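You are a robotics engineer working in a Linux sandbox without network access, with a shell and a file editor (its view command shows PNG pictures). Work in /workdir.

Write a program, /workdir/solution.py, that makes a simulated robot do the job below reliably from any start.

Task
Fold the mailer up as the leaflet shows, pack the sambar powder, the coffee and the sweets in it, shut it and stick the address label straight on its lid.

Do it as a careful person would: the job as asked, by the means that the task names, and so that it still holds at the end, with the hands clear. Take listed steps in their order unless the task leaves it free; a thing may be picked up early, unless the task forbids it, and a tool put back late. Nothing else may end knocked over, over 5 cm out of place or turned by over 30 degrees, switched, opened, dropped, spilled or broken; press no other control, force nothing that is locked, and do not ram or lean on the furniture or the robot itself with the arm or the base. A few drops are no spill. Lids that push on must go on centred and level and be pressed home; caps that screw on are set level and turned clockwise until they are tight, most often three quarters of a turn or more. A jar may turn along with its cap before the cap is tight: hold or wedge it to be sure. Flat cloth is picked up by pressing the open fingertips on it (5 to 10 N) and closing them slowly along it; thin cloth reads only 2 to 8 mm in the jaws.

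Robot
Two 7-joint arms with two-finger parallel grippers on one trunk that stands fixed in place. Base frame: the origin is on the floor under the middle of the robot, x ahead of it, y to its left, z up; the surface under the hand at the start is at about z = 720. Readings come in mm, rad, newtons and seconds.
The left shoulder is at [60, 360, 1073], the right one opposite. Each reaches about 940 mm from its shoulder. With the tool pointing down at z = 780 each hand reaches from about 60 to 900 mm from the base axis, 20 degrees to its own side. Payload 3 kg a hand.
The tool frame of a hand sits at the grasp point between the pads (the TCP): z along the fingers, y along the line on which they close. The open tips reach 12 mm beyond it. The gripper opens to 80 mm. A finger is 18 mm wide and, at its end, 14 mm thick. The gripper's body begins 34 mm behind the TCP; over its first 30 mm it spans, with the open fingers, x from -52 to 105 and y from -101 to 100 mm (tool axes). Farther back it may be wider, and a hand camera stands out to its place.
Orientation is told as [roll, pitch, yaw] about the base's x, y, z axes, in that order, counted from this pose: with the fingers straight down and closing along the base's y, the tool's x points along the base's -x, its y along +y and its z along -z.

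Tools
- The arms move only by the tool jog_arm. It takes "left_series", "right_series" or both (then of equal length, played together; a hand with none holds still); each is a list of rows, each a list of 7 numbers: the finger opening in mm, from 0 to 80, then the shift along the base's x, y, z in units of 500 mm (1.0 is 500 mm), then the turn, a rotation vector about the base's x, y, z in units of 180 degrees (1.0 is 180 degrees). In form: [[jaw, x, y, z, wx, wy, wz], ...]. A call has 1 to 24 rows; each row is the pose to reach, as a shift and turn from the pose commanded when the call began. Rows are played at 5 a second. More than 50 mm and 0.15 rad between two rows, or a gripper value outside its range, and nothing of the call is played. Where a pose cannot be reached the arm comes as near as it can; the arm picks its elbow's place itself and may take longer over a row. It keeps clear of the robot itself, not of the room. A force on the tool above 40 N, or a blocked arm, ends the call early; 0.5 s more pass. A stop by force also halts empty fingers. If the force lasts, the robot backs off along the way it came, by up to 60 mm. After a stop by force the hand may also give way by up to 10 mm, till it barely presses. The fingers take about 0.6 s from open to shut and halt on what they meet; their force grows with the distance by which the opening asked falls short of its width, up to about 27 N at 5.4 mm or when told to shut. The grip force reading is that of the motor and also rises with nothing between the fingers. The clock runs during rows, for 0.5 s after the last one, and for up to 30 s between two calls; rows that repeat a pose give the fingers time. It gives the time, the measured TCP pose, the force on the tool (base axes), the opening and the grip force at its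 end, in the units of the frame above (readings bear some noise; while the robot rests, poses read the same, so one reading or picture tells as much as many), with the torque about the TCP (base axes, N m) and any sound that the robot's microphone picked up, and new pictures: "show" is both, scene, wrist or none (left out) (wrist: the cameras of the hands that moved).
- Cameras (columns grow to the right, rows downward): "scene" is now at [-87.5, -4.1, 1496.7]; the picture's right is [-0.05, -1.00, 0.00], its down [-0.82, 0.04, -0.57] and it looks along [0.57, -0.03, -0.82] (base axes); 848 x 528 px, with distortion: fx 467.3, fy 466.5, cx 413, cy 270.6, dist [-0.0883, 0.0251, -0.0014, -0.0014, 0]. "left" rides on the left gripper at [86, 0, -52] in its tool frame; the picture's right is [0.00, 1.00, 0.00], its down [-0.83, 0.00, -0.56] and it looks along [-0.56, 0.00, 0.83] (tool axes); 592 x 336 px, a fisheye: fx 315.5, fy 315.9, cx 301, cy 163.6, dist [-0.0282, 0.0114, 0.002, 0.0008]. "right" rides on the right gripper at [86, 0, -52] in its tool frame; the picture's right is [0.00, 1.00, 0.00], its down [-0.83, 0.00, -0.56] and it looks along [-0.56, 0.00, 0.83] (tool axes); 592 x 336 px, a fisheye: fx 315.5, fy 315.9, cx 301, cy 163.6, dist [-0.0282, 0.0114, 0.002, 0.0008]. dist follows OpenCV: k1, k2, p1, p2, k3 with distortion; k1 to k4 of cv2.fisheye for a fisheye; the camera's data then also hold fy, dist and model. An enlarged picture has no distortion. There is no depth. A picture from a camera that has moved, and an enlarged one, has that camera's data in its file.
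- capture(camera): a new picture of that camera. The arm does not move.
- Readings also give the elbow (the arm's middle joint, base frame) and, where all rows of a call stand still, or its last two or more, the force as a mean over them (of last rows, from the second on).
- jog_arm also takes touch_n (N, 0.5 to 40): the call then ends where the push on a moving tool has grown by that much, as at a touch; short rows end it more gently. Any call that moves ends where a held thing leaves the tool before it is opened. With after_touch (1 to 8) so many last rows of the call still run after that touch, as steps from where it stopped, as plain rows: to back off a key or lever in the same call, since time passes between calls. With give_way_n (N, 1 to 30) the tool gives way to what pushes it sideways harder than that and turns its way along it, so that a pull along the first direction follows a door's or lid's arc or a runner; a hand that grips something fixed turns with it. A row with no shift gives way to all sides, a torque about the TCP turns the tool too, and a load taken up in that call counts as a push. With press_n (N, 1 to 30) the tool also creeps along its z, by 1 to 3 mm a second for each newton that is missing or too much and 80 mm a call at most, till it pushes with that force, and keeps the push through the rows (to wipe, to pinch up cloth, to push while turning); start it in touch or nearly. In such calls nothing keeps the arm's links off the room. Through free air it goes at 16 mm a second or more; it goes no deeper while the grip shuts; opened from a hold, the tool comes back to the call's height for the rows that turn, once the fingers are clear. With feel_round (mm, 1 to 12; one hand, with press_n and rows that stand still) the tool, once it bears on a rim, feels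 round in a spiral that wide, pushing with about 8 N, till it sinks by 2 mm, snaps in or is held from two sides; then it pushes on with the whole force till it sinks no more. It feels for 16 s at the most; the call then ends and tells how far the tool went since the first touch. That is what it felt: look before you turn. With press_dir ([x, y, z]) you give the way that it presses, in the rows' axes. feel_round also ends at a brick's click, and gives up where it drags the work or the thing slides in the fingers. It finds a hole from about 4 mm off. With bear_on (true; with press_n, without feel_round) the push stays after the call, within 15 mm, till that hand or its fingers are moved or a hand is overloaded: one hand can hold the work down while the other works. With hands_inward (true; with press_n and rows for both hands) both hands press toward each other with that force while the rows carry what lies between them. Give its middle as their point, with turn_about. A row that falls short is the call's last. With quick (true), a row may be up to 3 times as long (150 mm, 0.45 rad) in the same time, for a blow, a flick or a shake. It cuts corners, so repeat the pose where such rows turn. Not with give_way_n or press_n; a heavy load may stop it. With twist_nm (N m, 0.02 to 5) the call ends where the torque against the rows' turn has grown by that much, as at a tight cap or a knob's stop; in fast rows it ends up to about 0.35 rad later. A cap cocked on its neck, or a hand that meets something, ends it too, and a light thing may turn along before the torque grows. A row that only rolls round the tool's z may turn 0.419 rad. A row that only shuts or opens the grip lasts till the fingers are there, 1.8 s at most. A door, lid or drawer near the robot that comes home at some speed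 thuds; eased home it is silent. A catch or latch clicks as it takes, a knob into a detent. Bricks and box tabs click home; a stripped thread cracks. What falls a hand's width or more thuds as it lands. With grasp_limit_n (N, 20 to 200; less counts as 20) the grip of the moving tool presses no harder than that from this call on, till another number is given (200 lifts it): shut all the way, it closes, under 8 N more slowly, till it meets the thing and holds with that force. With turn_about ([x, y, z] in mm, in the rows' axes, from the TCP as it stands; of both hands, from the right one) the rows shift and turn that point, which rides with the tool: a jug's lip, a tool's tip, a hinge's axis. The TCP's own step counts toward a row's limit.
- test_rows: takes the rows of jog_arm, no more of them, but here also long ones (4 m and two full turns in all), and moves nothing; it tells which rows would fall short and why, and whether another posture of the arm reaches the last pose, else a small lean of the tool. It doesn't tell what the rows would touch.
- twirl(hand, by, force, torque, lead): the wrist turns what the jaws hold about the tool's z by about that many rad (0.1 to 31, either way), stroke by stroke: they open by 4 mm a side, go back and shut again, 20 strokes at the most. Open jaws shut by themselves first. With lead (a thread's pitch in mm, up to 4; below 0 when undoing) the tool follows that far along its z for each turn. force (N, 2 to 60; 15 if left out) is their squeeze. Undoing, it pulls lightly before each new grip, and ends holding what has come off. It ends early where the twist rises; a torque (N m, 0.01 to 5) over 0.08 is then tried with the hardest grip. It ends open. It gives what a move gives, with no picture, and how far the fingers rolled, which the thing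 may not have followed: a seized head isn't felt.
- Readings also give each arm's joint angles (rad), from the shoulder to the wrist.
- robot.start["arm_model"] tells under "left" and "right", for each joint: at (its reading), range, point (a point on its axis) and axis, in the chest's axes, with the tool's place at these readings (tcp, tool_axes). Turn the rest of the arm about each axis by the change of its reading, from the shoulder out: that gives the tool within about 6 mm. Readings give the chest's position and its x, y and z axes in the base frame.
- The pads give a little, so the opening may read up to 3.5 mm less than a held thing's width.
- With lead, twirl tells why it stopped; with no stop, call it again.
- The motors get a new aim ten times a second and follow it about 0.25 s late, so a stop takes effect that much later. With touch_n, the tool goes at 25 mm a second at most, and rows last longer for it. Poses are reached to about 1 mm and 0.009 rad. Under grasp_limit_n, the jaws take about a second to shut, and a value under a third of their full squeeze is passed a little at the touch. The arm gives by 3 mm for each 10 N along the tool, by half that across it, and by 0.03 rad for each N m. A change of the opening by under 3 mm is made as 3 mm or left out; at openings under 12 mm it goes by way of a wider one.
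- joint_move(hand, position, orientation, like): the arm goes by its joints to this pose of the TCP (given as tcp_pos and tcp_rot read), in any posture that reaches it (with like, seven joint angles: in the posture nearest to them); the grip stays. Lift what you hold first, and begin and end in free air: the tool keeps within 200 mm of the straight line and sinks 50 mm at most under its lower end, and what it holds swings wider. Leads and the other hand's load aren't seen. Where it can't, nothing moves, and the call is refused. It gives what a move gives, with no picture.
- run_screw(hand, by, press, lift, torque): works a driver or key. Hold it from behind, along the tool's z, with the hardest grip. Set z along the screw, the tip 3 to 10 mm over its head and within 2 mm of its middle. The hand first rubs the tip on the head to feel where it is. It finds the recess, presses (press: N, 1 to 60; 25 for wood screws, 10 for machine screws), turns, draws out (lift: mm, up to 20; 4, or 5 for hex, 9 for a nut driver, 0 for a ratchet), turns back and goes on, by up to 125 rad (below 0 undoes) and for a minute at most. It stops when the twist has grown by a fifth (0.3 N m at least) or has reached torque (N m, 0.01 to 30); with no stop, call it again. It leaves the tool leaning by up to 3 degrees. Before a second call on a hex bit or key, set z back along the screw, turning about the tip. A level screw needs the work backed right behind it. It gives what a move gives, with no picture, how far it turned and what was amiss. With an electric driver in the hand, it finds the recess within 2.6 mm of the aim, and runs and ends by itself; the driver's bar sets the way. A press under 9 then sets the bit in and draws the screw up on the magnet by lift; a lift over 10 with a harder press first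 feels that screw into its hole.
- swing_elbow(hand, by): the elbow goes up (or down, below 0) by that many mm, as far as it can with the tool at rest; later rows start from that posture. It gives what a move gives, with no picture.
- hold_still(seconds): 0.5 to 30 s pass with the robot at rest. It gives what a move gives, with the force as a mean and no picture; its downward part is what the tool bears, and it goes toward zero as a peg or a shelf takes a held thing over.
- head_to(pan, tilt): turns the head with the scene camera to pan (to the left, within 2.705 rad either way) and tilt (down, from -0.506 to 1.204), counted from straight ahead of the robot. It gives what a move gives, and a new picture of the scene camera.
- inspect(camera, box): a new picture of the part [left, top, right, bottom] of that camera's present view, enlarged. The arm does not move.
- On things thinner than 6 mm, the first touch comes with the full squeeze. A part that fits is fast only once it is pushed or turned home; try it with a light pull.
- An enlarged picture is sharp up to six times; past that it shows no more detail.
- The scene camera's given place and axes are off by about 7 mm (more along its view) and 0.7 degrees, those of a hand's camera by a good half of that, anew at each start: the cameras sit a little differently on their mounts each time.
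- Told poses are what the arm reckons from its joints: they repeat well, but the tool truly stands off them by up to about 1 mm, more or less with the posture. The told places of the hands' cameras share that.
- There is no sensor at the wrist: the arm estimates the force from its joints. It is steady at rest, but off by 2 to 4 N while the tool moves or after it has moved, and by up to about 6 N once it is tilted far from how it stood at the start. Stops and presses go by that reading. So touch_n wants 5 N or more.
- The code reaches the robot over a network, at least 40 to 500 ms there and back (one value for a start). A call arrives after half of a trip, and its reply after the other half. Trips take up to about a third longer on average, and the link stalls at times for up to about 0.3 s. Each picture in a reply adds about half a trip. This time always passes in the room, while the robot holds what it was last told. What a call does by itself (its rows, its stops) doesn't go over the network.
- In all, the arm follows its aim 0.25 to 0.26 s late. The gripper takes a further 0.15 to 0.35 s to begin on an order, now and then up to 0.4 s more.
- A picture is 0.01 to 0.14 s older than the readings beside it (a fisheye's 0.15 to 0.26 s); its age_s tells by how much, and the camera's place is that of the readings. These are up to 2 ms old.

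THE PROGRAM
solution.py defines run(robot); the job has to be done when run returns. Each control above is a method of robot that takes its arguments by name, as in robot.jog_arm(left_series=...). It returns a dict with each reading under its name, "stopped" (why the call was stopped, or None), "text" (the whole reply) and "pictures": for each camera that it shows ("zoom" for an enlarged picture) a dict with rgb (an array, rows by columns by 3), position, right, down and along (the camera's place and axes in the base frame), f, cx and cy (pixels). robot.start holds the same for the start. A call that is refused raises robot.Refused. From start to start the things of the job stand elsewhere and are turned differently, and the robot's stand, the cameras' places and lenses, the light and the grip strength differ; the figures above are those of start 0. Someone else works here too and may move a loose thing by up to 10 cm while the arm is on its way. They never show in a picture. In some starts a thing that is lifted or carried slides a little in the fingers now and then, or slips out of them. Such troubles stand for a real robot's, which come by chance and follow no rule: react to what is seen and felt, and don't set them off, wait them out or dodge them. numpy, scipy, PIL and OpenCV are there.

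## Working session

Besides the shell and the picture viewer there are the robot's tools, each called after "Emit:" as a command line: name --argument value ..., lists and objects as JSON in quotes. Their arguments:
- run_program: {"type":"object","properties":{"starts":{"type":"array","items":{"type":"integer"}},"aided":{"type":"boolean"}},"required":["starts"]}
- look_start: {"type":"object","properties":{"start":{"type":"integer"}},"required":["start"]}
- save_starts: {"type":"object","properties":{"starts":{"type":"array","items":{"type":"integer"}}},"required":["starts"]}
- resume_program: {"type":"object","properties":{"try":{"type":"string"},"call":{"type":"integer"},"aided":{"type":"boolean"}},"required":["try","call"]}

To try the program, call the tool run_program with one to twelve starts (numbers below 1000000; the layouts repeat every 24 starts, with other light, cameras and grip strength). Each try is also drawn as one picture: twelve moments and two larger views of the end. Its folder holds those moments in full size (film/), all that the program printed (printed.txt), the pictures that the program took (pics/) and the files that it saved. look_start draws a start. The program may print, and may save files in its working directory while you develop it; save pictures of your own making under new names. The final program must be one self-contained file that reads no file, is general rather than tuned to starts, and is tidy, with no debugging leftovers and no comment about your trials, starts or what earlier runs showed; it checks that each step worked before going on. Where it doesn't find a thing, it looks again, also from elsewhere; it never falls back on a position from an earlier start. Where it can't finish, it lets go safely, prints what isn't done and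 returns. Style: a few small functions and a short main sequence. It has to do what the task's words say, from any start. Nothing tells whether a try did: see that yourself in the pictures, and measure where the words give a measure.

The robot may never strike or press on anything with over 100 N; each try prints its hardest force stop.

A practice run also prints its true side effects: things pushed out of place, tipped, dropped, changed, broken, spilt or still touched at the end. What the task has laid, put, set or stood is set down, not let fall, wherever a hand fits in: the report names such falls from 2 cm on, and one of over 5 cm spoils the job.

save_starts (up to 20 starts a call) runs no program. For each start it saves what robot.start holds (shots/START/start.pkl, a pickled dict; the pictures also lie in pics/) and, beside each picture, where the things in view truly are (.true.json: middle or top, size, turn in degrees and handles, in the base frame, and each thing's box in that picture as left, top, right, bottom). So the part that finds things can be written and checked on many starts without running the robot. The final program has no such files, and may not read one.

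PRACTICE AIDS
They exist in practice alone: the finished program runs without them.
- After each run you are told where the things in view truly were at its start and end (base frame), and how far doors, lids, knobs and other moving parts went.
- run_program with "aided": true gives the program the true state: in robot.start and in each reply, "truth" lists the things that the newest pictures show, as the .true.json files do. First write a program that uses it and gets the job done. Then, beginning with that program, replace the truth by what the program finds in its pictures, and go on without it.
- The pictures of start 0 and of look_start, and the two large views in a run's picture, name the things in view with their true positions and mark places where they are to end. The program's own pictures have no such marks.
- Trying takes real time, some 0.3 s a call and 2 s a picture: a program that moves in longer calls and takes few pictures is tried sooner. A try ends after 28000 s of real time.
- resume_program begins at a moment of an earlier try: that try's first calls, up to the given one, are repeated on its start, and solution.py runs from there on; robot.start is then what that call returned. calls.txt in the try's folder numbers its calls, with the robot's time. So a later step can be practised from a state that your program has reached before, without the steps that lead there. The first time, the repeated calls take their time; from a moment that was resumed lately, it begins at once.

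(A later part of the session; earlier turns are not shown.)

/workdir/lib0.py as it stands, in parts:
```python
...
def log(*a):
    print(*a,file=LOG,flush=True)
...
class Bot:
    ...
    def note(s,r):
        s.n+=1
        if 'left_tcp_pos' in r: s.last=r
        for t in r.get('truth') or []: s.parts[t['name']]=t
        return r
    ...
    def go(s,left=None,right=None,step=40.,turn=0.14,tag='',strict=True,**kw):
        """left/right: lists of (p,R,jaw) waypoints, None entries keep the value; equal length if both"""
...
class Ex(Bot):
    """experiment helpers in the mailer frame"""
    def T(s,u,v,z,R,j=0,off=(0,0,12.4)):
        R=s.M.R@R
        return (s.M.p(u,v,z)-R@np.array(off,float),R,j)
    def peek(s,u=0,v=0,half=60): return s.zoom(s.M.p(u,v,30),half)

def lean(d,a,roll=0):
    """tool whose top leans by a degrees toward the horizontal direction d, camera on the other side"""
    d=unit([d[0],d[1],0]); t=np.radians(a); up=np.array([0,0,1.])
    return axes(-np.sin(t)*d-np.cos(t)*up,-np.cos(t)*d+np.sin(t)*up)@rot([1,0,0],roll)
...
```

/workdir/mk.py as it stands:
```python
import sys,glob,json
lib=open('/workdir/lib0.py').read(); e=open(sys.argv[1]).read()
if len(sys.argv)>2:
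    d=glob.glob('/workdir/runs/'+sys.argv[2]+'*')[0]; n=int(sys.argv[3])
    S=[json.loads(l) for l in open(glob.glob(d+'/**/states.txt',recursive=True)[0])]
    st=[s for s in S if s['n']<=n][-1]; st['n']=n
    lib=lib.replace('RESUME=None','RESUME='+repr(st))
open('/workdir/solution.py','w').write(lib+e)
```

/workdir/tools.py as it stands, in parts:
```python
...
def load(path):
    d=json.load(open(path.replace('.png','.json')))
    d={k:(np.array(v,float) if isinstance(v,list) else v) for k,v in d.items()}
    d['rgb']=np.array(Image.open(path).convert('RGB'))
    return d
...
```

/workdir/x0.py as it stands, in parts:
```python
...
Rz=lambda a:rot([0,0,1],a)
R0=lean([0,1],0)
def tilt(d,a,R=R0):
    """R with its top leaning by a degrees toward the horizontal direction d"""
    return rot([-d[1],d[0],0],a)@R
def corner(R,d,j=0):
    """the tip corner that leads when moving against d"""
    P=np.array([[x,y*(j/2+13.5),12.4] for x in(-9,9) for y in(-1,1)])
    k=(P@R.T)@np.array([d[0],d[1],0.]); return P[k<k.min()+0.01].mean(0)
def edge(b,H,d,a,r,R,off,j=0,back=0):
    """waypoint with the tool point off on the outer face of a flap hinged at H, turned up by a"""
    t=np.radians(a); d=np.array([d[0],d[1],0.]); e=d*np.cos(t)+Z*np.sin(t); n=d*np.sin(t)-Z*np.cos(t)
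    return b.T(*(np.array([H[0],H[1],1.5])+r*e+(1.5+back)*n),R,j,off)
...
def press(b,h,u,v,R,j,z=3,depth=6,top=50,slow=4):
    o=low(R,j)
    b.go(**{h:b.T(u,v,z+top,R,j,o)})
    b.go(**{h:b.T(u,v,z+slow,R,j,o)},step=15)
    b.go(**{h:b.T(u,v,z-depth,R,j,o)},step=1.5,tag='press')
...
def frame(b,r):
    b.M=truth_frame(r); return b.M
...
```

```bash
cd /workdir; cat > e24.py <<'E'
import time
def main(robot):
    b=Ex(robot); T=b.T; b.watch=['FW']
    frame(b,b.peek(0,-60,60))
    press(b,'left',15,30,lean([-0.5,1],35),60,depth=7)
    H=(50,-54); d=(0,-1); L=67.5; E=corner(R0,d); ln=lambda a:max(20,20+(a-90)*0.2)
    arc=lambda a,r=L-18:edge(b,H,d,a,r,tilt(d,ln(a)),E)
    b.go(right=[T(100,-120,130,R0),arc(65,90),arc(65)])
    for top,hold in((141,0),(141,0),(141,30),(141,60),(141,120),(141,240),(150,30)):
        b.go(right=[arc(a) for a in np.arange(70,top-4,5)]+[arc(top-3),arc(top)],tag=f'swept {top} {hold}'); b.peek(0,-60,60)
        t=time.time()
        for k in range(hold//30): b.note(b.r.hold_still(seconds=30))
        log('real',round(time.time()-t,1))
        b.go(right=[arc(a) for a in np.arange(top-5,60,-7)]); b.peek(0,-60,60)
    for k in range(3):
        b.note(b.r.hold_still(seconds=30)); b.peek(0,-60,60)
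E
cat x0.py x1.py x2.py x3.py e24.py > e.py; python3 mk.py e.py 024 35
```

```text
(no output)
```

Emit:
resume_program --try "024_start5" --call 35 --aided true

```text
start 5: the program ran to its end; ended at 740 s after 56 calls; force stops 0; side effects: parcel is still touched; picture: runs/043_start5/film.png
truly, at the start (base frame, mm): mailer middle [489.0, -22.0, 721.0], turned -83.0 degrees; sambar powder middle [494.0, 397.0, 738.0], turned -135.0 degrees; mailer inside top [493.0, -22.0, 723.0], turned -83.0 degrees; coffee middle [558.0, 342.0, 738.0], turned -131.0 degrees; sweets middle [623.0, 287.0, 738.0], turned -127.0 degrees; address label middle [505.0, -467.0, 795.0], turned -46.0 degrees; mailer left inner wall middle [464.0, 179.0, 721.0], turned to 0.0 degrees (shut 90.0, open 0.0); mailer left wall top middle [468.0, 142.0, 721.0], turned to 0.0 degrees (shut 90.0, open 0.0); parcel goods board middle [558.0, 342.0, 724.0], turned -131.0 degrees; mailer left outer wall middle [473.0, 105.0, 721.0], turned to -0.0 degrees (shut 90.0, open 0.0); mailer left front ear middle [389.0, 80.0, 721.0], turned to -0.0 degrees (shut 90.0, open 0.0); mailer left back ear middle [561.0, 102.0, 721.0], turned to 0.0 degrees (shut 90.0, open 0.0); mailer right lid wing middle [677.0, -107.0, 721.0], turned to 0.0 degrees (shut 90.0, open 0.0); mailer right back ear middle [590.0, -124.0, 721.0], turned to 0.0 degrees (shut 90.0, open 0.0); mailer right inner wall middle [515.0, -224.0, 721.0], turned to 0.0 degrees (shut 90.0, open 0.0); mailer right wall top middle [510.0, -187.0, 721.0], turned to 0.0 degrees (shut 90.0, open 0.0)
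truly, at the end (base frame, mm): mailer middle [421.0, -22.0, 721.0], turned -90.0 degrees; sambar powder middle [494.0, 397.0, 738.0], turned -135.0 degrees; mailer inside top [425.0, -22.0, 723.0], turned -90.0 degrees; coffee middle [558.0, 342.0, 738.0], turned -131.0 degrees; sweets middle [623.0, 287.0, 738.0], turned -127.0 degrees; address label middle [505.0, -467.0, 795.0], turned -46.0 degrees; mailer back wall middle [509.0, -21.0, 721.0], turned to 0.0 degrees (shut 90.0, open 0.0); mailer front wall middle [364.0, -22.0, 756.0], turned to 85.9 degrees (shut 90.0, open 0.0); mailer right front ear middle [361.0, -136.0, 754.0], turned to -9.0 degrees (shut 90.0, open 0.0); mailer right back ear middle [509.0, -135.0, 722.0], turned to 0.0 degrees (shut 90.0, open 0.0); mailer right outer wall middle [422.0, -150.0, 721.0], turned to 0.0 degrees (shut 90.0, open 0.0); mailer left back ear middle [507.0, 93.0, 722.0], turned to 0.0 degrees (shut 90.0, open 0.0); mailer lid middle [596.0, -20.0, 721.0], turned to -0.0 degrees (shut 90.0, open 0.0); mailer left outer wall middle [419.0, 106.0, 721.0], turned to -0.0 degrees (shut 90.0, open 0.0); mailer right wall top middle [422.0, -188.0, 722.0], turned to 0.0 degrees (shut 90.0, open 0.0); mailer left front ear middle [359.0, 91.0, 754.0], turned to -9.0 degrees (shut 90.0, open 0.0)
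truly, parts that move: mailer left inner wall turns from 90 (shut) to 0 (open) degrees: 0 at the start, 0 to 0 on the way, -0 at the end; mailer left wall top turns from 90 (shut) to 0 (open) degrees: 0 at the start, 0 to 0.1 on the way, 0 at the end; mailer left outer wall turns from 90 (shut) to 0 (open) degrees: -0 at the start, -0 to -0 on the way, -0 at the end; mailer left front ear turns from 90 (shut) to 0 (open) degrees: -0 at the start, -20.8 to -0 on the way, -9 at the end; mailer left back ear turns from 90 (shut) to 0 (open) degrees: 0 at the start, 0 to 0 on the way, 0 at the end; mailer right lid wing turns from 90 (shut) to 0 (open) degrees: 0 at the start, 0 to 0 on the way, 0 at the end; mailer right back ear turns from 90 (shut) to 0 (open) degrees: 0 at the start, 0 to 0.1 on the way, 0 at the end; mailer right inner wall turns from 90 (shut) to 0 (open) degrees: 0 at the start, 0 to 0 on the way, -0 at the end
```

```bash
cd /workdir; ./lg | sed 's/|l p([^|]*e(/|l e(/'
```

```text
   [36] truth: RFE=-1, mailer [418.0, -21.0, 722.0] yaw -90.0 tilt 0
   [37] truth: RFE=-1, mailer [418.0, -21.0, 722.0] yaw -90.0 tilt 0
[40] press: t=101.1 |l e(-0.4 0.1 6.6) F(-3.5 -4.2 17.2) g60.0 |r p(198 2 163) e(-0.8 -0.2 0.3) F(2.3 -0.3 -1.3) g0.0
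[42] swept 141 0: t=109.1 |l e(0.1 1.0 6.8) F(-1.8 -1.6 16.3) g60.0 |r p(50 -32 42) e(-0.3 -1.1 1.9) F(1.1 -4.3 5.7) g0.0
   [43] truth: FW=137, LFE=-4, RFE=-4, mailer [419.0, -21.0, 721.0] yaw -90.0 tilt 0
real 0.0
   [45] truth: FW=82, LFE=-1, RFE=-1, mailer [419.0, -21.0, 721.0] yaw -90.0 tilt 0
[46] swept 141 0: t=116.4 |l e(0.1 1.1 6.8) F(-2.0 -1.8 16.8) g60.0 |r p(49 -31 42) e(-0.6 -0.8 1.8) F(1.8 -3.5 6.0) g0.0
   [47] truth: FW=137, LFE=-4, RFE=-4, mailer [419.0, -21.0, 721.0] yaw -90.0 tilt 0
real 0.0
   [49] truth: FW=82, LFE=-1, RFE=-1, mailer [419.0, -21.0, 721.0] yaw -90.0 tilt 0
[50] swept 141 30: t=123.6 |l e(0.1 1.1 6.8) F(-1.4 -1.4 15.9) g60.0 |r p(49 -32 42) e(-0.9 -1.0 2.2) F(1.3 -4.6 7.2) g0.0
   [51] truth: FW=137, LFE=-4, RFE=-4, mailer [419.0, -22.0, 721.0] yaw -90.0 tilt 0
real 72.9
   [54] truth: FW=82, LFE=-1, RFE=-1, mailer [420.0, -22.0, 721.0] yaw -90.0 tilt 0
[55] swept 141 60: t=161.6 |l e(0.2 1.3 6.8) F(-1.4 -1.1 16.2) g60.0 |r p(49 -31 42) e(-0.6 -0.9 1.6) F(1.0 -5.0 4.9) g0.0
   [56] truth: FW=137, LFE=-4, RFE=-4, mailer [420.0, -22.0, 721.0] yaw -90.0 tilt 0
real 154.5
   [60] truth: FW=82, LFE=-1, RFE=-1, mailer [420.0, -22.0, 721.0] yaw -90.0 tilt 0
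[61] swept 141 120: t=230.1 |l e(0.2 1.6 6.6) F(-0.5 0.3 15.3) g60.0 |r p(49 -32 42) e(-1.1 -1.1 1.6) F(1.6 -4.6 7.9) g0.0
   [62] truth: FW=137, LFE=-4, RFE=-4, mailer [420.0, -22.0, 721.0] yaw -90.0 tilt 0
real 276.8
   [68] truth: FW=82, LFE=-1, RFE=-1, mailer [420.0, -22.0, 721.0] yaw -90.0 tilt 0
[69] swept 141 240: t=360.0 |l e(0.2 1.9 6.6) F(-0.8 0.3 15.9) g60.0 |r p(49 -31 42) e(-0.5 -0.9 2.0) F(0.5 -2.8 4.9) g0.0
   [70] truth: FW=136, LFE=-3, RFE=-3, mailer [420.0, -22.0, 721.0] yaw -90.0 tilt 0
real 458.3
   [80] truth: FW=82, LFE=-1, RFE=-1, mailer [421.0, -22.0, 721.0] yaw -90.0 tilt 0
[81] swept 150 30: t=613.0 |l e(0.3 1.9 6.5) F(-0.6 1.7 14.7) g60.0 |r p(49 -28 37) e(-0.8 -1.4 4.1) F(2.4 -4.7 12.6) g0.0
   [82] truth: FW=143, LFE=-16, RFE=-16, mailer [421.0, -22.0, 721.0] yaw -90.0 tilt 0
real 52.5
   [85] truth: FW=86, LFE=-9, RFE=-9, mailer [421.0, -22.0, 721.0] yaw -89.0 tilt 0
   [87] truth: FW=86, LFE=-9, RFE=-9, mailer [421.0, -22.0, 721.0] yaw -90.0 tilt 0
   [89] truth: FW=86, LFE=-9, RFE=-9, mailer [421.0, -22.0, 721.0] yaw -90.0 tilt 0
   [91] truth: FW=86, LFE=-9, RFE=-9, mailer [421.0, -22.0, 721.0] yaw -90.0 tilt 0
```

```bash
cd /workdir
python3 - <<'E'
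import json,glob
for n in range(12):
    T={}
    for f in glob.glob(f'/workdir/shots/{n}/pics/*.true.json'):
        for t in json.load(open(f))['things']: T[t['name']]=t
    g=lambda k:(T[k].get('centre'),T[k].get('yaw')) if k in T else None
    print(n,g('mailer'),T['mailer'].get('size'),g('parcel goods board'),g('address label'))
print(list(T.keys())); print(T['mailer'],T['address label'])
E
cat > e25.py <<'E'
import time
def main(robot):
    b=Ex(robot); M=frame(b,robot.start); T=b.T; b.watch=['FW']; log('clock',time.time()%10000)
    press(b,'left',15,30,lean([-0.5,1],35),60,depth=7,top=150)
    H=np.array([40.,-54]); d=(0,-1); L=67.5
    R=tilt(d,-2,Rz(-25)@R0); E=corner(Rz(-25)@R0,d); pre=5
    Q=lambda a,r,z=0.3:edge(b,H+[0,min(3,a/10)],d,a,r,R,E,0,back=-z)
    b.go(right=[Q(0,L+8,150),Q(0,L+8,70)]); b.go(right=Q(0,L+8,6),step=15)
    b.go(right=[Q(0,L+7,1.2),Q(0,L-pre,1.2),Q(0,L-pre,-1.5),Q(0,L-pre,-1.5)],step=1.5,tag='preload')
    b.go(right=[Q(a,L-np.interp(a,[20,50],[pre,3.5]),-0.3) for a in[1,2]+list(np.arange(4,68,3.))],tag='lifted'); b.peek(0,-60,60)
    b.go(right=[Q(67,L+k) for k in(0,4,10,25)]); frame(b,b.peek(0,-60,90))
    H=(50,-54); E=corner(R0,d); ln=lambda a:max(20,20+(a-90)*0.2)
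    arc=lambda a,r=L-18:edge(b,H,d,a,r,tilt(d,ln(a)),E)
    b.go(right=[arc(10,L+25),arc(10,L+4)],step=20)
    b.go(right=[arc(10+30*f,L+4-22*f) for f in np.linspace(0.15,1,7)]+[arc(a) for a in range(45,61,5)])
    for hold in(0,3,7):
        b.go(right=[arc(a) for a in np.arange(70,131,10)]+[arc(134)],tag=f'swept {hold}'); b.peek(0,-60,60)
        if hold: b.note(b.r.hold_still(seconds=hold))
        b.go(right=[arc(a) for a in np.arange(124,50,-12)]); b.peek(0,-60,60)
    log('clock',time.time()%10000)
E
cat x0.py x1.py x2.py x3.py e25.py > e.py; python3 mk.py e.py
```

```text
0 ([494.0, -84.0, 721.0], -129.0) [186.0, 108.0, 3.0] ([407.0, 249.0, 724.0], 39.0) ([454.0, -413.0, 795.0], -104.0)
1 ([436.0, -112.0, 721.0], -79.0) [186.0, 108.0, 3.0] ([566.0, 268.0, 724.0], -156.0) ([531.0, -443.0, 795.0], -75.0)
2 ([481.0, 63.0, 721.0], -83.0) [186.0, 108.0, 3.0] ([353.0, 446.0, 724.0], 8.0) ([490.0, -301.0, 795.0], -78.0)
3 ([375.0, 193.0, 721.0], -90.0) [186.0, 108.0, 3.0] None ([338.0, -176.0, 795.0], -120.0)
4 ([425.0, -131.0, 721.0], -53.0) [186.0, 108.0, 3.0] ([529.0, 286.0, 724.0], 37.0) ([429.0, -438.0, 795.0], -84.0)
5 ([489.0, -22.0, 721.0], -83.0) [186.0, 108.0, 3.0] ([558.0, 342.0, 724.0], -131.0) ([505.0, -467.0, 795.0], -46.0)
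6 ([501.0, 95.0, 721.0], -117.0) [186.0, 108.0, 3.0] ([573.0, 491.0, 724.0], -61.0) ([356.0, -292.0, 795.0], -71.0)
7 ([389.0, -28.0, 721.0], -115.0) [186.0, 108.0, 3.0] ([406.0, 361.0, 724.0], 128.0) ([337.0, -394.0, 795.0], -111.0)
8 ([456.0, 125.0, 721.0], -134.0) [186.0, 108.0, 3.0] None ([441.0, -204.0, 795.0], -112.0)
9 ([430.0, 29.0, 721.0], -124.0) [186.0, 108.0, 3.0] ([407.0, 458.0, 724.0], -23.0) ([410.0, -296.0, 795.0], -67.0)
10 ([479.0, 59.0, 721.0], -159.0) [186.0, 108.0, 3.0] ([480.0, 389.0, 724.0], -159.0) ([507.0, -375.0, 795.0], -99.0)
11 ([465.0, 82.0, 721.0], -70.0) [186.0, 108.0, 3.0] ([496.0, 456.0, 724.0], 120.0) ([451.0, -233.0, 795.0], -107.0)
['mailer', 'sambar powder', 'mailer inside', 'coffee', 'sweets', 'address label', 'mailer right back ear', 'mailer right lid wing', 'mailer right outer wall', 'mailer right wall top', 'mailer back wall', 'mailer lid', 'parcel goods board', 'mailer right inner wall', 'mailer left inner wall', 'mailer tuck flap']
{'name': 'mailer', 'centre': [465.0, 82.0, 721.0], 'size': [186.0, 108.0, 3.0], 'yaw': -70.0, 'tilt': 0, 'foot_top_z': [720.0, 723.0], 'box': [35, 64, 145, 171]} {'name': 'address label', 'centre': [451.0, -233.0, 795.0], 'size': [60.0, 85.0, 0.0], 'yaw': -107.0, 'tilt': 0, 'foot_top_z': [794.0, 796.0], 'box': [-53, 126, -29, 172]}
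```

Emit:
run_program --starts '[1,2,6,11,9,0]' --aided true

```text
start 1: the program ran to its end; ended at 9 s after 5 calls; force stops 0; side effects: parcel is still touched; parcel back is still touched; picture: runs/044_start1/film.png
truly, at the start (base frame, mm): mailer middle [436.0, -112.0, 721.0], turned -79.0 degrees; sambar powder middle [531.0, 346.0, 738.0], turned -160.0 degrees; mailer inside top [440.0, -112.0, 723.0], turned -79.0 degrees; coffee middle [566.0, 268.0, 738.0], turned -156.0 degrees; sweets middle [601.0, 191.0, 738.0], turned -152.0 degrees; address label middle [531.0, -443.0, 795.0], turned -75.0 degrees; mailer right lid wing middle [629.0, -183.0, 721.0], turned to 0.0 degrees (shut 90.0, open 0.0); mailer right back ear middle [544.0, -207.0, 721.0], turned to 0.0 degrees (shut 90.0, open 0.0); mailer lid middle [608.0, -78.0, 721.0], turned to -0.0 degrees (shut 90.0, open 0.0); mailer tuck flap middle [690.0, -61.0, 721.0], turned to -0.0 degrees (shut 90.0, open 0.0); mailer back wall middle [523.0, -95.0, 721.0], turned to -0.0 degrees (shut 90.0, open 0.0); mailer right outer wall middle [462.0, -238.0, 721.0], turned to -0.0 degrees (shut 90.0, open 0.0); mailer right wall top middle [469.0, -275.0, 721.0], turned to 0.0 degrees (shut 90.0, open 0.0); label feeder middle [571.0, -433.0, 757.0], turned -75.0 degrees; mailer right inner wall middle [477.0, -311.0, 721.0], turned to 0.0 degrees (shut 90.0, open 0.0); parcel goods board middle [566.0, 268.0, 724.0], turned -156.0 degrees
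truly, at the end (base frame, mm): mailer middle [437.0, -113.0, 721.0], turned -79.0 degrees; sambar powder middle [531.0, 346.0, 738.0], turned -160.0 degrees; mailer inside top [440.0, -112.0, 723.0], turned -79.0 degrees; coffee middle [566.0, 268.0, 738.0], turned -156.0 degrees; sweets middle [601.0, 191.0, 738.0], turned -152.0 degrees; address label middle [531.0, -443.0, 795.0], turned -75.0 degrees; mailer back wall middle [523.0, -95.0, 721.0], turned to 0.0 degrees (shut 90.0, open 0.0); mailer right back ear middle [545.0, -207.0, 722.0], turned to 0.0 degrees (shut 90.0, open 0.0); mailer right outer wall middle [462.0, -238.0, 722.0], turned to 0.0 degrees (shut 90.0, open 0.0); mailer front wall middle [350.0, -130.0, 722.0], turned to 0.0 degrees (shut 90.0, open 0.0); mailer left back ear middle [499.0, 16.0, 722.0], turned to 0.0 degrees (shut 90.0, open 0.0); mailer lid middle [608.0, -78.0, 722.0], turned to 0.0 degrees (shut 90.0, open 0.0); mailer left outer wall middle [411.0, 13.0, 722.0], turned to 0.0 degrees (shut 90.0, open 0.0); mailer right wall top middle [470.0, -275.0, 722.0], turned to -0.0 degrees (shut 90.0, open 0.0); mailer right front ear middle [374.0, -242.0, 722.0], turned to 0.0 degrees (shut 90.0, open 0.0); mailer right lid wing middle [630.0, -183.0, 722.0], turned to 0.0 degrees (shut 90.0, open 0.0)
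truly, parts that move: mailer right lid wing turns from 90 (shut) to 0 (open) degrees: 0 at the start, 0 to 0 on the way, 0 at the end; mailer right back ear turns from 90 (shut) to 0 (open) degrees: 0 at the start, 0 to 0 on the way, 0 at the end; mailer lid turns from 90 (shut) to 0 (open) degrees: -0 at the start, -0 to -0 on the way, 0 at the end; mailer tuck flap turns from 90 (shut) to 0 (open) degrees: -0 at the start, -0 to -0 on the way, -0 at the end; mailer back wall turns from 90 (shut) to 0 (open) degrees: -0 at the start, -0 to -0 on the way, 0 at the end; mailer right outer wall turns from 90 (shut) to 0 (open) degrees: -0 at the start, -0 to -0 on the way, 0 at the end; mailer right wall top turns from 90 (shut) to 0 (open) degrees: 0 at the start, 0 to 0 on the way, -0 at the end; mailer right inner wall turns from 90 (shut) to 0 (open) degrees: 0 at the start, 0 to 0 on the way, 0 at the end
aborted

start 2: the program ran to its end; ended at 2 s after 2 calls; force stops 1, the hardest at 40 N; side effects: none; picture: runs/044_start2/film.png
truly, at the start (base frame, mm): mailer middle [481.0, 63.0, 721.0], turned -83.0 degrees; sambar powder middle [364.0, 361.0, 738.0], turned 4.0 degrees; mailer inside top [485.0, 63.0, 723.0], turned -83.0 degrees; coffee middle [353.0, 446.0, 738.0], turned 8.0 degrees; sweets middle [342.0, 530.0, 738.0], turned 12.0 degrees; address label middle [490.0, -301.0, 795.0], turned -78.0 degrees; mailer back wall middle [569.0, 73.0, 721.0], turned to -0.0 degrees (shut 90.0, open 0.0); mailer right back ear middle [581.0, -40.0, 721.0], turned to 0.0 degrees (shut 90.0, open 0.0); mailer right outer wall middle [496.0, -64.0, 721.0], turned to -0.0 degrees (shut 90.0, open 0.0); mailer lid middle [655.0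, 83.0, 721.0], turned to -0.0 degrees (shut 90.0, open 0.0); mailer right lid wing middle [667.0, -24.0, 721.0], turned to 0.0 degrees (shut 90.0, open 0.0); parcel goods board middle [353.0, 446.0, 724.0], turned 8.0 degrees; mailer right wall top middle [500.0, -102.0, 721.0], turned to 0.0 degrees (shut 90.0, open 0.0); mailer left back ear middle [554.0, 186.0, 721.0], turned to 0.0 degrees (shut 90.0, open 0.0); mailer front wall middle [393.0, 53.0, 721.0], turned to 0.0 degrees (shut 90.0, open 0.0); mailer right front ear middle [408.0, -60.0, 721.0], turned to -0.0 degrees (shut 90.0, open 0.0)
truly, at the end (base frame, mm): mailer middle [481.0, 63.0, 721.0], turned -83.0 degrees; sambar powder middle [364.0, 361.0, 738.0], turned 4.0 degrees; mailer inside top [485.0, 63.0, 723.0], turned -83.0 degrees; coffee middle [353.0, 446.0, 738.0], turned 8.0 degrees; sweets middle [342.0, 530.0, 738.0], turned 12.0 degrees; address label middle [490.0, -301.0, 795.0], turned -78.0 degrees; mailer left outer wall middle [466.0, 190.0, 721.0], turned to -0.0 degrees (shut 90.0, open 0.0); mailer left wall top middle [462.0, 227.0, 721.0], turned to 0.0 degrees (shut 90.0, open 0.0); mailer left inner wall middle [458.0, 264.0, 721.0], turned to 0.0 degrees (shut 90.0, open 0.0); mailer left back ear middle [554.0, 186.0, 721.0], turned to 0.0 degrees (shut 90.0, open 0.0); mailer left front ear middle [381.0, 166.0, 721.0], turned to -0.0 degrees (shut 90.0, open 0.0); mailer back wall middle [569.0, 73.0, 721.0], turned to -0.0 degrees (shut 90.0, open 0.0); mailer front wall middle [393.0, 53.0, 721.0], turned to 0.0 degrees (shut 90.0, open 0.0); mailer left lid wing middle [643.0, 190.0, 721.0], turned to 0.0 degrees (shut 90.0, open 0.0); mailer right back ear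 middle [581.0, -40.0, 721.0], turned to 0.0 degrees (shut 90.0, open 0.0); mailer right outer wall middle [496.0, -64.0, 721.0], turned to -0.0 degrees (shut 90.0, open 0.0)
truly, parts that move: mailer back wall turns from 90 (shut) to 0 (open) degrees: -0 at the start, -0 to -0 on the way, -0 at the end; mailer right back ear turns from 90 (shut) to 0 (open) degrees: 0 at the start, 0 to 0 on the way, 0 at the end; mailer right outer wall turns from 90 (shut) to 0 (open) degrees: -0 at the start, -0 to -0 on the way, -0 at the end; mailer lid turns from 90 (shut) to 0 (open) degrees: -0 at the start, -0 to -0 on the way, -0 at the end; mailer right lid wing turns from 90 (shut) to 0 (open) degrees: 0 at the start, 0 to 0 on the way, 0 at the end; mailer right wall top turns from 90 (shut) to 0 (open) degrees: 0 at the start, 0 to 0 on the way, 0 at the end; mailer left back ear turns from 90 (shut) to 0 (open) degrees: 0 at the start, 0 to 0 on the way, 0 at the end; mailer front wall turns from 90 (shut) to 0 (open) degrees: 0 at the start, 0 to 0 on the way, 0 at the end
aborted

start 6: the program ran to its end; ended at 3 s after 2 calls; force stops 0; side effects: none; picture: runs/044_start6/film.png
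truly, at the start (base frame, mm): mailer middle [501.0, 95.0, 721.0], turned -117.0 degrees; sambar powder middle [498.0, 450.0, 738.0], turned -65.0 degrees; mailer inside top [504.0, 93.0, 723.0], turned -117.0 degrees; coffee middle [573.0, 491.0, 738.0], turned -61.0 degrees; sweets middle [647.0, 532.0, 738.0], turned -57.0 degrees; address label middle [356.0, -292.0, 795.0], turned -71.0 degrees; mailer back wall middle [580.0, 55.0, 721.0], turned to -0.0 degrees (shut 90.0, open 0.0); mailer right back ear middle [527.0, -46.0, 721.0], turned to 0.0 degrees (shut 90.0, open 0.0); mailer right outer wall middle [443.0, -19.0, 721.0], turned to -0.0 degrees (shut 90.0, open 0.0); mailer left front ear middle [474.0, 236.0, 721.0], turned to -0.0 degrees (shut 90.0, open 0.0); mailer right wall top middle [426.0, -53.0, 721.0], turned to 0.0 degrees (shut 90.0, open 0.0); mailer lid middle [657.0, 16.0, 721.0], turned to -0.0 degrees (shut 90.0, open 0.0); mailer front wall middle [422.0, 135.0, 721.0], turned to 0.0 degrees (shut 90.0, open 0.0); mailer right lid wing middle [609.0, -80.0, 721.0], turned to 0.0 degrees (shut 90.0, open 0.0); mailer right front ear middle [372.0, 33.0, 721.0], turned to -0.0 degrees (shut 90.0, open 0.0); parcel goods board middle [573.0, 491.0, 724.0], turned -61.0 degrees
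truly, at the end (base frame, mm): mailer middle [501.0, 95.0, 721.0], turned -117.0 degrees; sambar powder middle [498.0, 450.0, 738.0], turned -65.0 degrees; mailer inside top [504.0, 93.0, 723.0], turned -117.0 degrees; coffee middle [573.0, 491.0, 738.0], turned -61.0 degrees; sweets middle [647.0, 532.0, 738.0], turned -57.0 degrees; address label middle [356.0, -292.0, 795.0], turned -71.0 degrees; mailer left front ear middle [474.0, 236.0, 721.0], turned to -0.0 degrees (shut 90.0, open 0.0); mailer left outer wall middle [558.0, 209.0, 721.0], turned to -0.0 degrees (shut 90.0, open 0.0); mailer front wall middle [422.0, 135.0, 721.0], turned to 0.0 degrees (shut 90.0, open 0.0); mailer left wall top middle [575.0, 243.0, 721.0], turned to 0.0 degrees (shut 90.0, open 0.0); mailer left inner wall middle [592.0, 277.0, 721.0], turned to 0.0 degrees (shut 90.0, open 0.0); mailer left back ear middle [630.0, 158.0, 721.0], turned to 0.0 degrees (shut 90.0, open 0.0); mailer back wall middle [580.0, 55.0, 721.0], turned to -0.0 degrees (shut 90.0, open 0.0); mailer right front ear middle [372.0, 33.0, 721.0], turned to -0.0 degrees (shut 90.0, open 0.0); mailer right outer wall middle [443.0, -19.0, 721.0], turned to -0.0 degrees (shut 90.0, open 0.0); mailer left lid wing middle [705.0, 112.0, 721.0], turned to 0.0 degrees (shut 90.0, open 0.0)
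truly, parts that move: mailer back wall turns from 90 (shut) to 0 (open) degrees: -0 at the start, -0 to -0 on the way, -0 at the end; mailer right back ear turns from 90 (shut) to 0 (open) degrees: 0 at the start, 0 to 0 on the way, 0 at the end; mailer right outer wall turns from 90 (shut) to 0 (open) degrees: -0 at the start, -0 to -0 on the way, -0 at the end; mailer left front ear turns from 90 (shut) to 0 (open) degrees: -0 at the start, -0 to -0 on the way, -0 at the end; mailer right wall top turns from 90 (shut) to 0 (open) degrees: 0 at the start, 0 to 0 on the way, 0 at the end; mailer lid turns from 90 (shut) to 0 (open) degrees: -0 at the start, -0 to -0 on the way, -0 at the end; mailer front wall turns from 90 (shut) to 0 (open) degrees: 0 at the start, 0 to 0 on the way, 0 at the end; mailer right lid wing turns from 90 (shut) to 0 (open) degrees: 0 at the start, 0 to 0 on the way, 0 at the end
aborted

start 11: the program ran to its end; ended at 12 s after 5 calls; force stops 0; side effects: parcel is still touched; parcel back is still touched; picture: runs/044_start11/film.png
truly, at the start (base frame, mm): mailer middle [465.0, 82.0, 721.0], turned -70.0 degrees; sambar powder middle [569.0, 499.0, 738.0], turned 116.0 degrees; mailer inside top [468.0, 83.0, 723.0], turned -70.0 degrees; coffee middle [496.0, 456.0, 738.0], turned 120.0 degrees; sweets middle [422.0, 414.0, 738.0], turned 124.0 degrees; address label middle [451.0, -233.0, 795.0], turned -107.0 degrees; mailer right back ear middle [585.0, 4.0, 721.0], turned to 0.0 degrees (shut 90.0, open 0.0); mailer right lid wing middle [666.0, 39.0, 721.0], turned to 0.0 degrees (shut 90.0, open 0.0); mailer right outer wall middle [508.0, -39.0, 721.0], turned to -0.0 degrees (shut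 90.0, open 0.0); mailer right wall top middle [521.0, -75.0, 721.0], turned to 0.0 degrees (shut 90.0, open 0.0); mailer back wall middle [548.0, 111.0, 721.0], turned to -0.0 degrees (shut 90.0, open 0.0); mailer lid middle [630.0, 141.0, 721.0], turned to -0.0 degrees (shut 90.0, open 0.0); parcel goods board middle [496.0, 456.0, 724.0], turned 120.0 degrees; mailer right inner wall middle [533.0, -110.0, 721.0], turned to 0.0 degrees (shut 90.0, open 0.0); mailer left inner wall middle [396.0, 273.0, 721.0], turned to 0.0 degrees (shut 90.0, open 0.0); mailer tuck flap middle [708.0, 169.0, 721.0], turned to -0.0 degrees (shut 90.0, open 0.0)
truly, at the end (base frame, mm): mailer middle [465.0, 82.0, 721.0], turned -70.0 degrees; sambar powder middle [569.0, 499.0, 738.0], turned 116.0 degrees; mailer inside top [469.0, 83.0, 723.0], turned -70.0 degrees; coffee middle [496.0, 456.0, 738.0], turned 120.0 degrees; sweets middle [422.0, 414.0, 738.0], turned 124.0 degrees; address label middle [451.0, -233.0, 795.0], turned -107.0 degrees; mailer back wall middle [549.0, 111.0, 721.0], turned to 0.0 degrees (shut 90.0, open 0.0); mailer right back ear middle [585.0, 4.0, 722.0], turned to 0.0 degrees (shut 90.0, open 0.0); mailer right outer wall middle [508.0, -39.0, 722.0], turned to 0.0 degrees (shut 90.0, open 0.0); mailer front wall middle [382.0, 52.0, 722.0], turned to 0.0 degrees (shut 90.0, open 0.0); mailer left back ear middle [509.0, 218.0, 722.0], turned to 0.0 degrees (shut 90.0, open 0.0); mailer lid middle [630.0, 141.0, 722.0], turned to 0.0 degrees (shut 90.0, open 0.0); mailer left outer wall middle [422.0, 202.0, 722.0], turned to 0.0 degrees (shut 90.0, open 0.0); mailer right wall top middle [521.0, -75.0, 722.0], turned to -0.0 degrees (shut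 90.0, open 0.0); mailer right front ear middle [421.0, -55.0, 722.0], turned to 0.0 degrees (shut 90.0, open 0.0); mailer right lid wing middle [666.0, 39.0, 722.0], turned to 0.0 degrees (shut 90.0, open 0.0)
truly, parts that move: mailer right back ear turns from 90 (shut) to 0 (open) degrees: 0 at the start, 0 to 0 on the way, 0 at the end; mailer right lid wing turns from 90 (shut) to 0 (open) degrees: 0 at the start, 0 to 0 on the way, 0 at the end; mailer right outer wall turns from 90 (shut) to 0 (open) degrees: -0 at the start, -0 to -0 on the way, 0 at the end; mailer right wall top turns from 90 (shut) to 0 (open) degrees: 0 at the start, 0 to 0 on the way, -0 at the end; mailer back wall turns from 90 (shut) to 0 (open) degrees: -0 at the start, -0 to -0 on the way, 0 at the end; mailer lid turns from 90 (shut) to 0 (open) degrees: -0 at the start, -0 to -0 on the way, 0 at the end; mailer right inner wall turns from 90 (shut) to 0 (open) degrees: 0 at the start, 0 to 0 on the way, 0 at the end; mailer left inner wall turns from 90 (shut) to 0 (open) degrees: 0 at the start, 0 to 0 on the way, 0 at the end
aborted

start 9: the program ran to its end; ended at 4 s after 2 calls; force stops 0; side effects: none; picture: runs/044_start9/film.png
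truly, at the start (base frame, mm): mailer middle [430.0, 29.0, 721.0], turned -124.0 degrees; sambar powder middle [374.0, 379.0, 738.0], turned -27.0 degrees; mailer inside top [433.0, 27.0, 723.0], turned -124.0 degrees; coffee middle [407.0, 458.0, 738.0], turned -23.0 degrees; sweets middle [439.0, 536.0, 738.0], turned -19.0 degrees; address label middle [410.0, -296.0, 795.0], turned -67.0 degrees; parcel goods board middle [407.0, 458.0, 724.0], turned -23.0 degrees; mailer left lid wing middle [635.0, 20.0, 721.0], turned to 0.0 degrees (shut 90.0, open 0.0); mailer tuck flap middle [644.0, -116.0, 721.0], turned to -0.0 degrees (shut 90.0, open 0.0); mailer lid middle [575.0, -69.0, 721.0], turned to -0.0 degrees (shut 90.0, open 0.0); mailer left back ear middle [566.0, 74.0, 721.0], turned to 0.0 degrees (shut 90.0, open 0.0); mailer back wall middle [503.0, -21.0, 721.0], turned to -0.0 degrees (shut 90.0, open 0.0); mailer leaflet middle [913.0, 6.0, 853.0], turned -84.0 degrees; mailer right lid wing middle [515.0, -158.0, 721.0], turned to 0.0 degrees (shut 90.0, open 0.0); mailer right back ear middle [438.0, -114.0, 721.0], turned to 0.0 degrees (shut 90.0, open 0.0); mailer left outer wall middle [502.0, 135.0, 721.0], turned to -0.0 degrees (shut 90.0, open 0.0)
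truly, at the end (base frame, mm): mailer middle [430.0, 29.0, 721.0], turned -124.0 degrees; sambar powder middle [374.0, 379.0, 738.0], turned -27.0 degrees; mailer inside top [433.0, 27.0, 723.0], turned -124.0 degrees; coffee middle [407.0, 458.0, 738.0], turned -23.0 degrees; sweets middle [439.0, 536.0, 738.0], turned -19.0 degrees; address label middle [410.0, -296.0, 795.0], turned -67.0 degrees; mailer back wall middle [503.0, -21.0, 721.0], turned to -0.0 degrees (shut 90.0, open 0.0); mailer left outer wall middle [502.0, 135.0, 721.0], turned to -0.0 degrees (shut 90.0, open 0.0); mailer front wall middle [357.0, 79.0, 721.0], turned to 0.0 degrees (shut 90.0, open 0.0); mailer left back ear middle [566.0, 74.0, 721.0], turned to 0.0 degrees (shut 90.0, open 0.0); mailer left front ear middle [422.0, 172.0, 721.0], turned to -0.0 degrees (shut 90.0, open 0.0); mailer left wall top middle [523.0, 166.0, 721.0], turned to 0.0 degrees (shut 90.0, open 0.0); mailer right outer wall middle [358.0, -77.0, 721.0], turned to -0.0 degrees (shut 90.0, open 0.0); mailer right back ear middle [438.0, -114.0, 721.0], turned to 0.0 degrees (shut 90.0, open 0.0); mailer left inner wall middle [544.0, 197.0, 721.0], turned to 0.0 degrees (shut 90.0, open 0.0); mailer right front ear middle [294.0, -16.0, 721.0], turned to -0.0 degrees (shut 90.0, open 0.0)
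truly, parts that move: mailer left lid wing turns from 90 (shut) to 0 (open) degrees: 0 at the start, 0 to 0 on the way, 0 at the end; mailer tuck flap turns from 90 (shut) to 0 (open) degrees: -0 at the start, -0 to -0 on the way, -0 at the end; mailer lid turns from 90 (shut) to 0 (open) degrees: -0 at the start, -0 to -0 on the way, -0 at the end; mailer left back ear turns from 90 (shut) to 0 (open) degrees: 0 at the start, 0 to 0 on the way, 0 at the end; mailer back wall turns from 90 (shut) to 0 (open) degrees: -0 at the start, -0 to -0 on the way, -0 at the end; mailer right lid wing turns from 90 (shut) to 0 (open) degrees: 0 at the start, 0 to 0 on the way, 0 at the end; mailer right back ear turns from 90 (shut) to 0 (open) degrees: 0 at the start, 0 to 0 on the way, 0 at the end; mailer left outer wall turns from 90 (shut) to 0 (open) degrees: -0 at the start, -0 to -0 on the way, -0 at the end
aborted

start 0: the program ran to its end; ended at 3 s after 2 calls; force stops 0; side effects: none; picture: runs/044_start0/film.png
truly, at the start (base frame, mm): mailer middle [494.0, -84.0, 721.0], turned -129.0 degrees; sambar powder middle [461.0, 183.0, 738.0], turned 35.0 degrees; mailer inside top [497.0, -86.0, 723.0], turned -129.0 degrees; coffee middle [407.0, 249.0, 738.0], turned 39.0 degrees; sweets middle [354.0, 315.0, 738.0], turned 43.0 degrees; address label middle [454.0, -413.0, 795.0], turned -104.0 degrees; mailer lid middle [630.0, -194.0, 721.0], turned to -0.0 degrees (shut 90.0, open 0.0); mailer tuck flap middle [694.0, -247.0, 721.0], turned to -0.0 degrees (shut 90.0, open 0.0); parcel goods board middle [407.0, 249.0, 724.0], turned 39.0 degrees; mailer left lid wing middle [697.0, -111.0, 721.0], turned to 0.0 degrees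 (shut 90.0, open 0.0); mailer left inner wall middle [622.0, 74.0, 721.0], turned to 0.0 degrees (shut 90.0, open 0.0); mailer right lid wing middle [562.0, -278.0, 721.0], turned to 0.0 degrees (shut 90.0, open 0.0); mailer left front ear middle [498.0, 60.0, 721.0], turned to -0.0 degrees (shut 90.0, open 0.0); mailer back wall middle [562.0, -140.0, 721.0], turned to -0.0 degrees (shut 90.0, open 0.0); mailer left wall top middle [598.0, 45.0, 721.0], turned to 0.0 degrees (shut 90.0, open 0.0); mailer left back ear middle [633.0, -50.0, 721.0], turned to 0.0 degrees (shut 90.0, open 0.0)
truly, at the end (base frame, mm): mailer middle [494.0, -84.0, 721.0], turned -129.0 degrees; sambar powder middle [461.0, 183.0, 738.0], turned 35.0 degrees; mailer inside top [497.0, -86.0, 723.0], turned -129.0 degrees; coffee middle [407.0, 249.0, 738.0], turned 39.0 degrees; sweets middle [354.0, 315.0, 738.0], turned 43.0 degrees; address label middle [454.0, -413.0, 795.0], turned -104.0 degrees; mailer left outer wall middle [575.0, 16.0, 721.0], turned to -0.0 degrees (shut 90.0, open 0.0); mailer back wall middle [562.0, -140.0, 721.0], turned to -0.0 degrees (shut 90.0, open 0.0); mailer front wall middle [425.0, -28.0, 721.0], turned to 0.0 degrees (shut 90.0, open 0.0); mailer left back ear middle [633.0, -50.0, 721.0], turned to 0.0 degrees (shut 90.0, open 0.0); mailer left front ear middle [498.0, 60.0, 721.0], turned to -0.0 degrees (shut 90.0, open 0.0); mailer left wall top middle [598.0, 45.0, 721.0], turned to 0.0 degrees (shut 90.0, open 0.0); mailer left inner wall middle [622.0, 74.0, 721.0], turned to 0.0 degrees (shut 90.0, open 0.0); mailer right outer wall middle [413.0, -183.0, 721.0], turned to -0.0 degrees (shut 90.0, open 0.0); mailer right back ear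 middle [489.0, -227.0, 721.0], turned to 0.0 degrees (shut 90.0, open 0.0); mailer lid middle [630.0, -194.0, 721.0], turned to -0.0 degrees (shut 90.0, open 0.0)
truly, parts that move: mailer lid turns from 90 (shut) to 0 (open) degrees: -0 at the start, -0 to -0 on the way, -0 at the end; mailer tuck flap turns from 90 (shut) to 0 (open) degrees: -0 at the start, -0 to -0 on the way, -0 at the end; mailer left lid wing turns from 90 (shut) to 0 (open) degrees: 0 at the start, 0 to 0 on the way, 0 at the end; mailer left inner wall turns from 90 (shut) to 0 (open) degrees: 0 at the start, 0 to 0 on the way, 0 at the end; mailer right lid wing turns from 90 (shut) to 0 (open) degrees: 0 at the start, 0 to 0 on the way, 0 at the end; mailer left front ear turns from 90 (shut) to 0 (open) degrees: -0 at the start, -0 to -0 on the way, -0 at the end; mailer back wall turns from 90 (shut) to 0 (open) degrees: -0 at the start, -0 to -0 on the way, -0 at the end; mailer left wall top turns from 90 (shut) to 0 (open) degrees: 0 at the start, 0 to 0 on the way, 0 at the end
aborted
```

```bash
cd /workdir; for d in $(ls -d runs/* | tail -6); do echo $d; cat $d/log.txt | sed 's/|l p([^|]*e(/|l e(/; s/ g[0-9.]*//g; s/mailer.*//' | grep -v press; done
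```

```text
runs/044_start0
clock 1313.7145154476166
[1] : t=2.4 |l e(0.0 0.0 0.0) F(-4.5 0.1 0.1) |r p(-2 215 297) e(0.1 0.1 0.2) F(-1.6 -0.6 1.2) || left SHORT: row 8 (row 8: the arm would meet the other arm; short by 26.0 mm and 0.052 rad)
   [2] truth: FW=0, 
runs/044_start1
clock 1314.0756814479828
[4] : t=9.1 |l e(0.1 0.9 6.7) F(-3.4 -2.7 17.1) |r p(103 72 251) e(0.0 0.0 0.0) F(0.1 1.5 -0.9) || right SHORT: row 3 (row 3: the arm would meet the other arm; short by 4.0 mm and 0.0 rad)
   [5] truth: FW=0, 
runs/044_start11
clock 1314.2856452465057
[4] : t=10.7 |l e(-0.6 0.7 5.7) F(-3.3 -2.5 14.5) |r p(112 65 270) e(0.0 0.0 0.0) F(-1.3 0.2 0.2) || right SHORT: row 2 (row 2: the arm would meet the other arm; short by 5.0 mm and 0.0 rad)
   [5] truth: FW=0, 
runs/044_start2
clock 1331.923626422882
[1] : t=2.4 |l e(0.0 0.0 0.0) F(0.5 -3.6 3.4) |r p(45 72 272) e(0.1 -0.1 0.1) F(3.0 0.4 0.1) STOP row 10 (left hand): passed its limit at 40 N (the readings are from after the stop) (hand  || left SHORT: row 10 (row 10: the arm would meet the other arm; short by 12.0 mm and 0.017 rad)
   [2] truth: FW=0, 
runs/044_start6
clock 1313.7266490459442
[1] : t=2.1 |l e(0.0 0.0 0.0) F(-0.9 -5.3 -2.2) |r p(46 47 341) e(0.5 1.3 0.4) F(1.5 2.9 0.7) || left SHORT: row 7 (row 7: the arm would meet the other arm; short by 35.0 mm and 0.052 rad)
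   [2] truth: FW=0, 
runs/044_start9
clock 1328.7480189800262
[1] : t=3.3 |l e(0.0 0.0 0.0) F(-2.6 2.2 2.3) |r p(-61 217 330) e(0.1 0.1 0.0) F(0.1 0.4 0.4) || left SHORT: row 13 (row 13: the arm would meet the other arm; short by 18.0 mm and 0.017 rad)
   [2] truth: FW=0, 
```

```bash
cd /workdir; sed -i "s/^    press(b,'left',15,30/    b.go(right=(np.array([M.o[0]-60,M.o[1]-280,920]),DOWN,0),left=(np.array([M.o[0],M.o[1]+250,920]),DOWN,60))\n&/; s/b.go(right=\[Q(0,L+8,150),Q(0,L+8,70)\])/b.go(right=[T(150,-130,150,R0),Q(0,L+8,60)])/" e25.py; cat x0.py x1.py x2.py x3.py e25.py > e.py; python3 mk.py e.py
```

```text
(no output)
```

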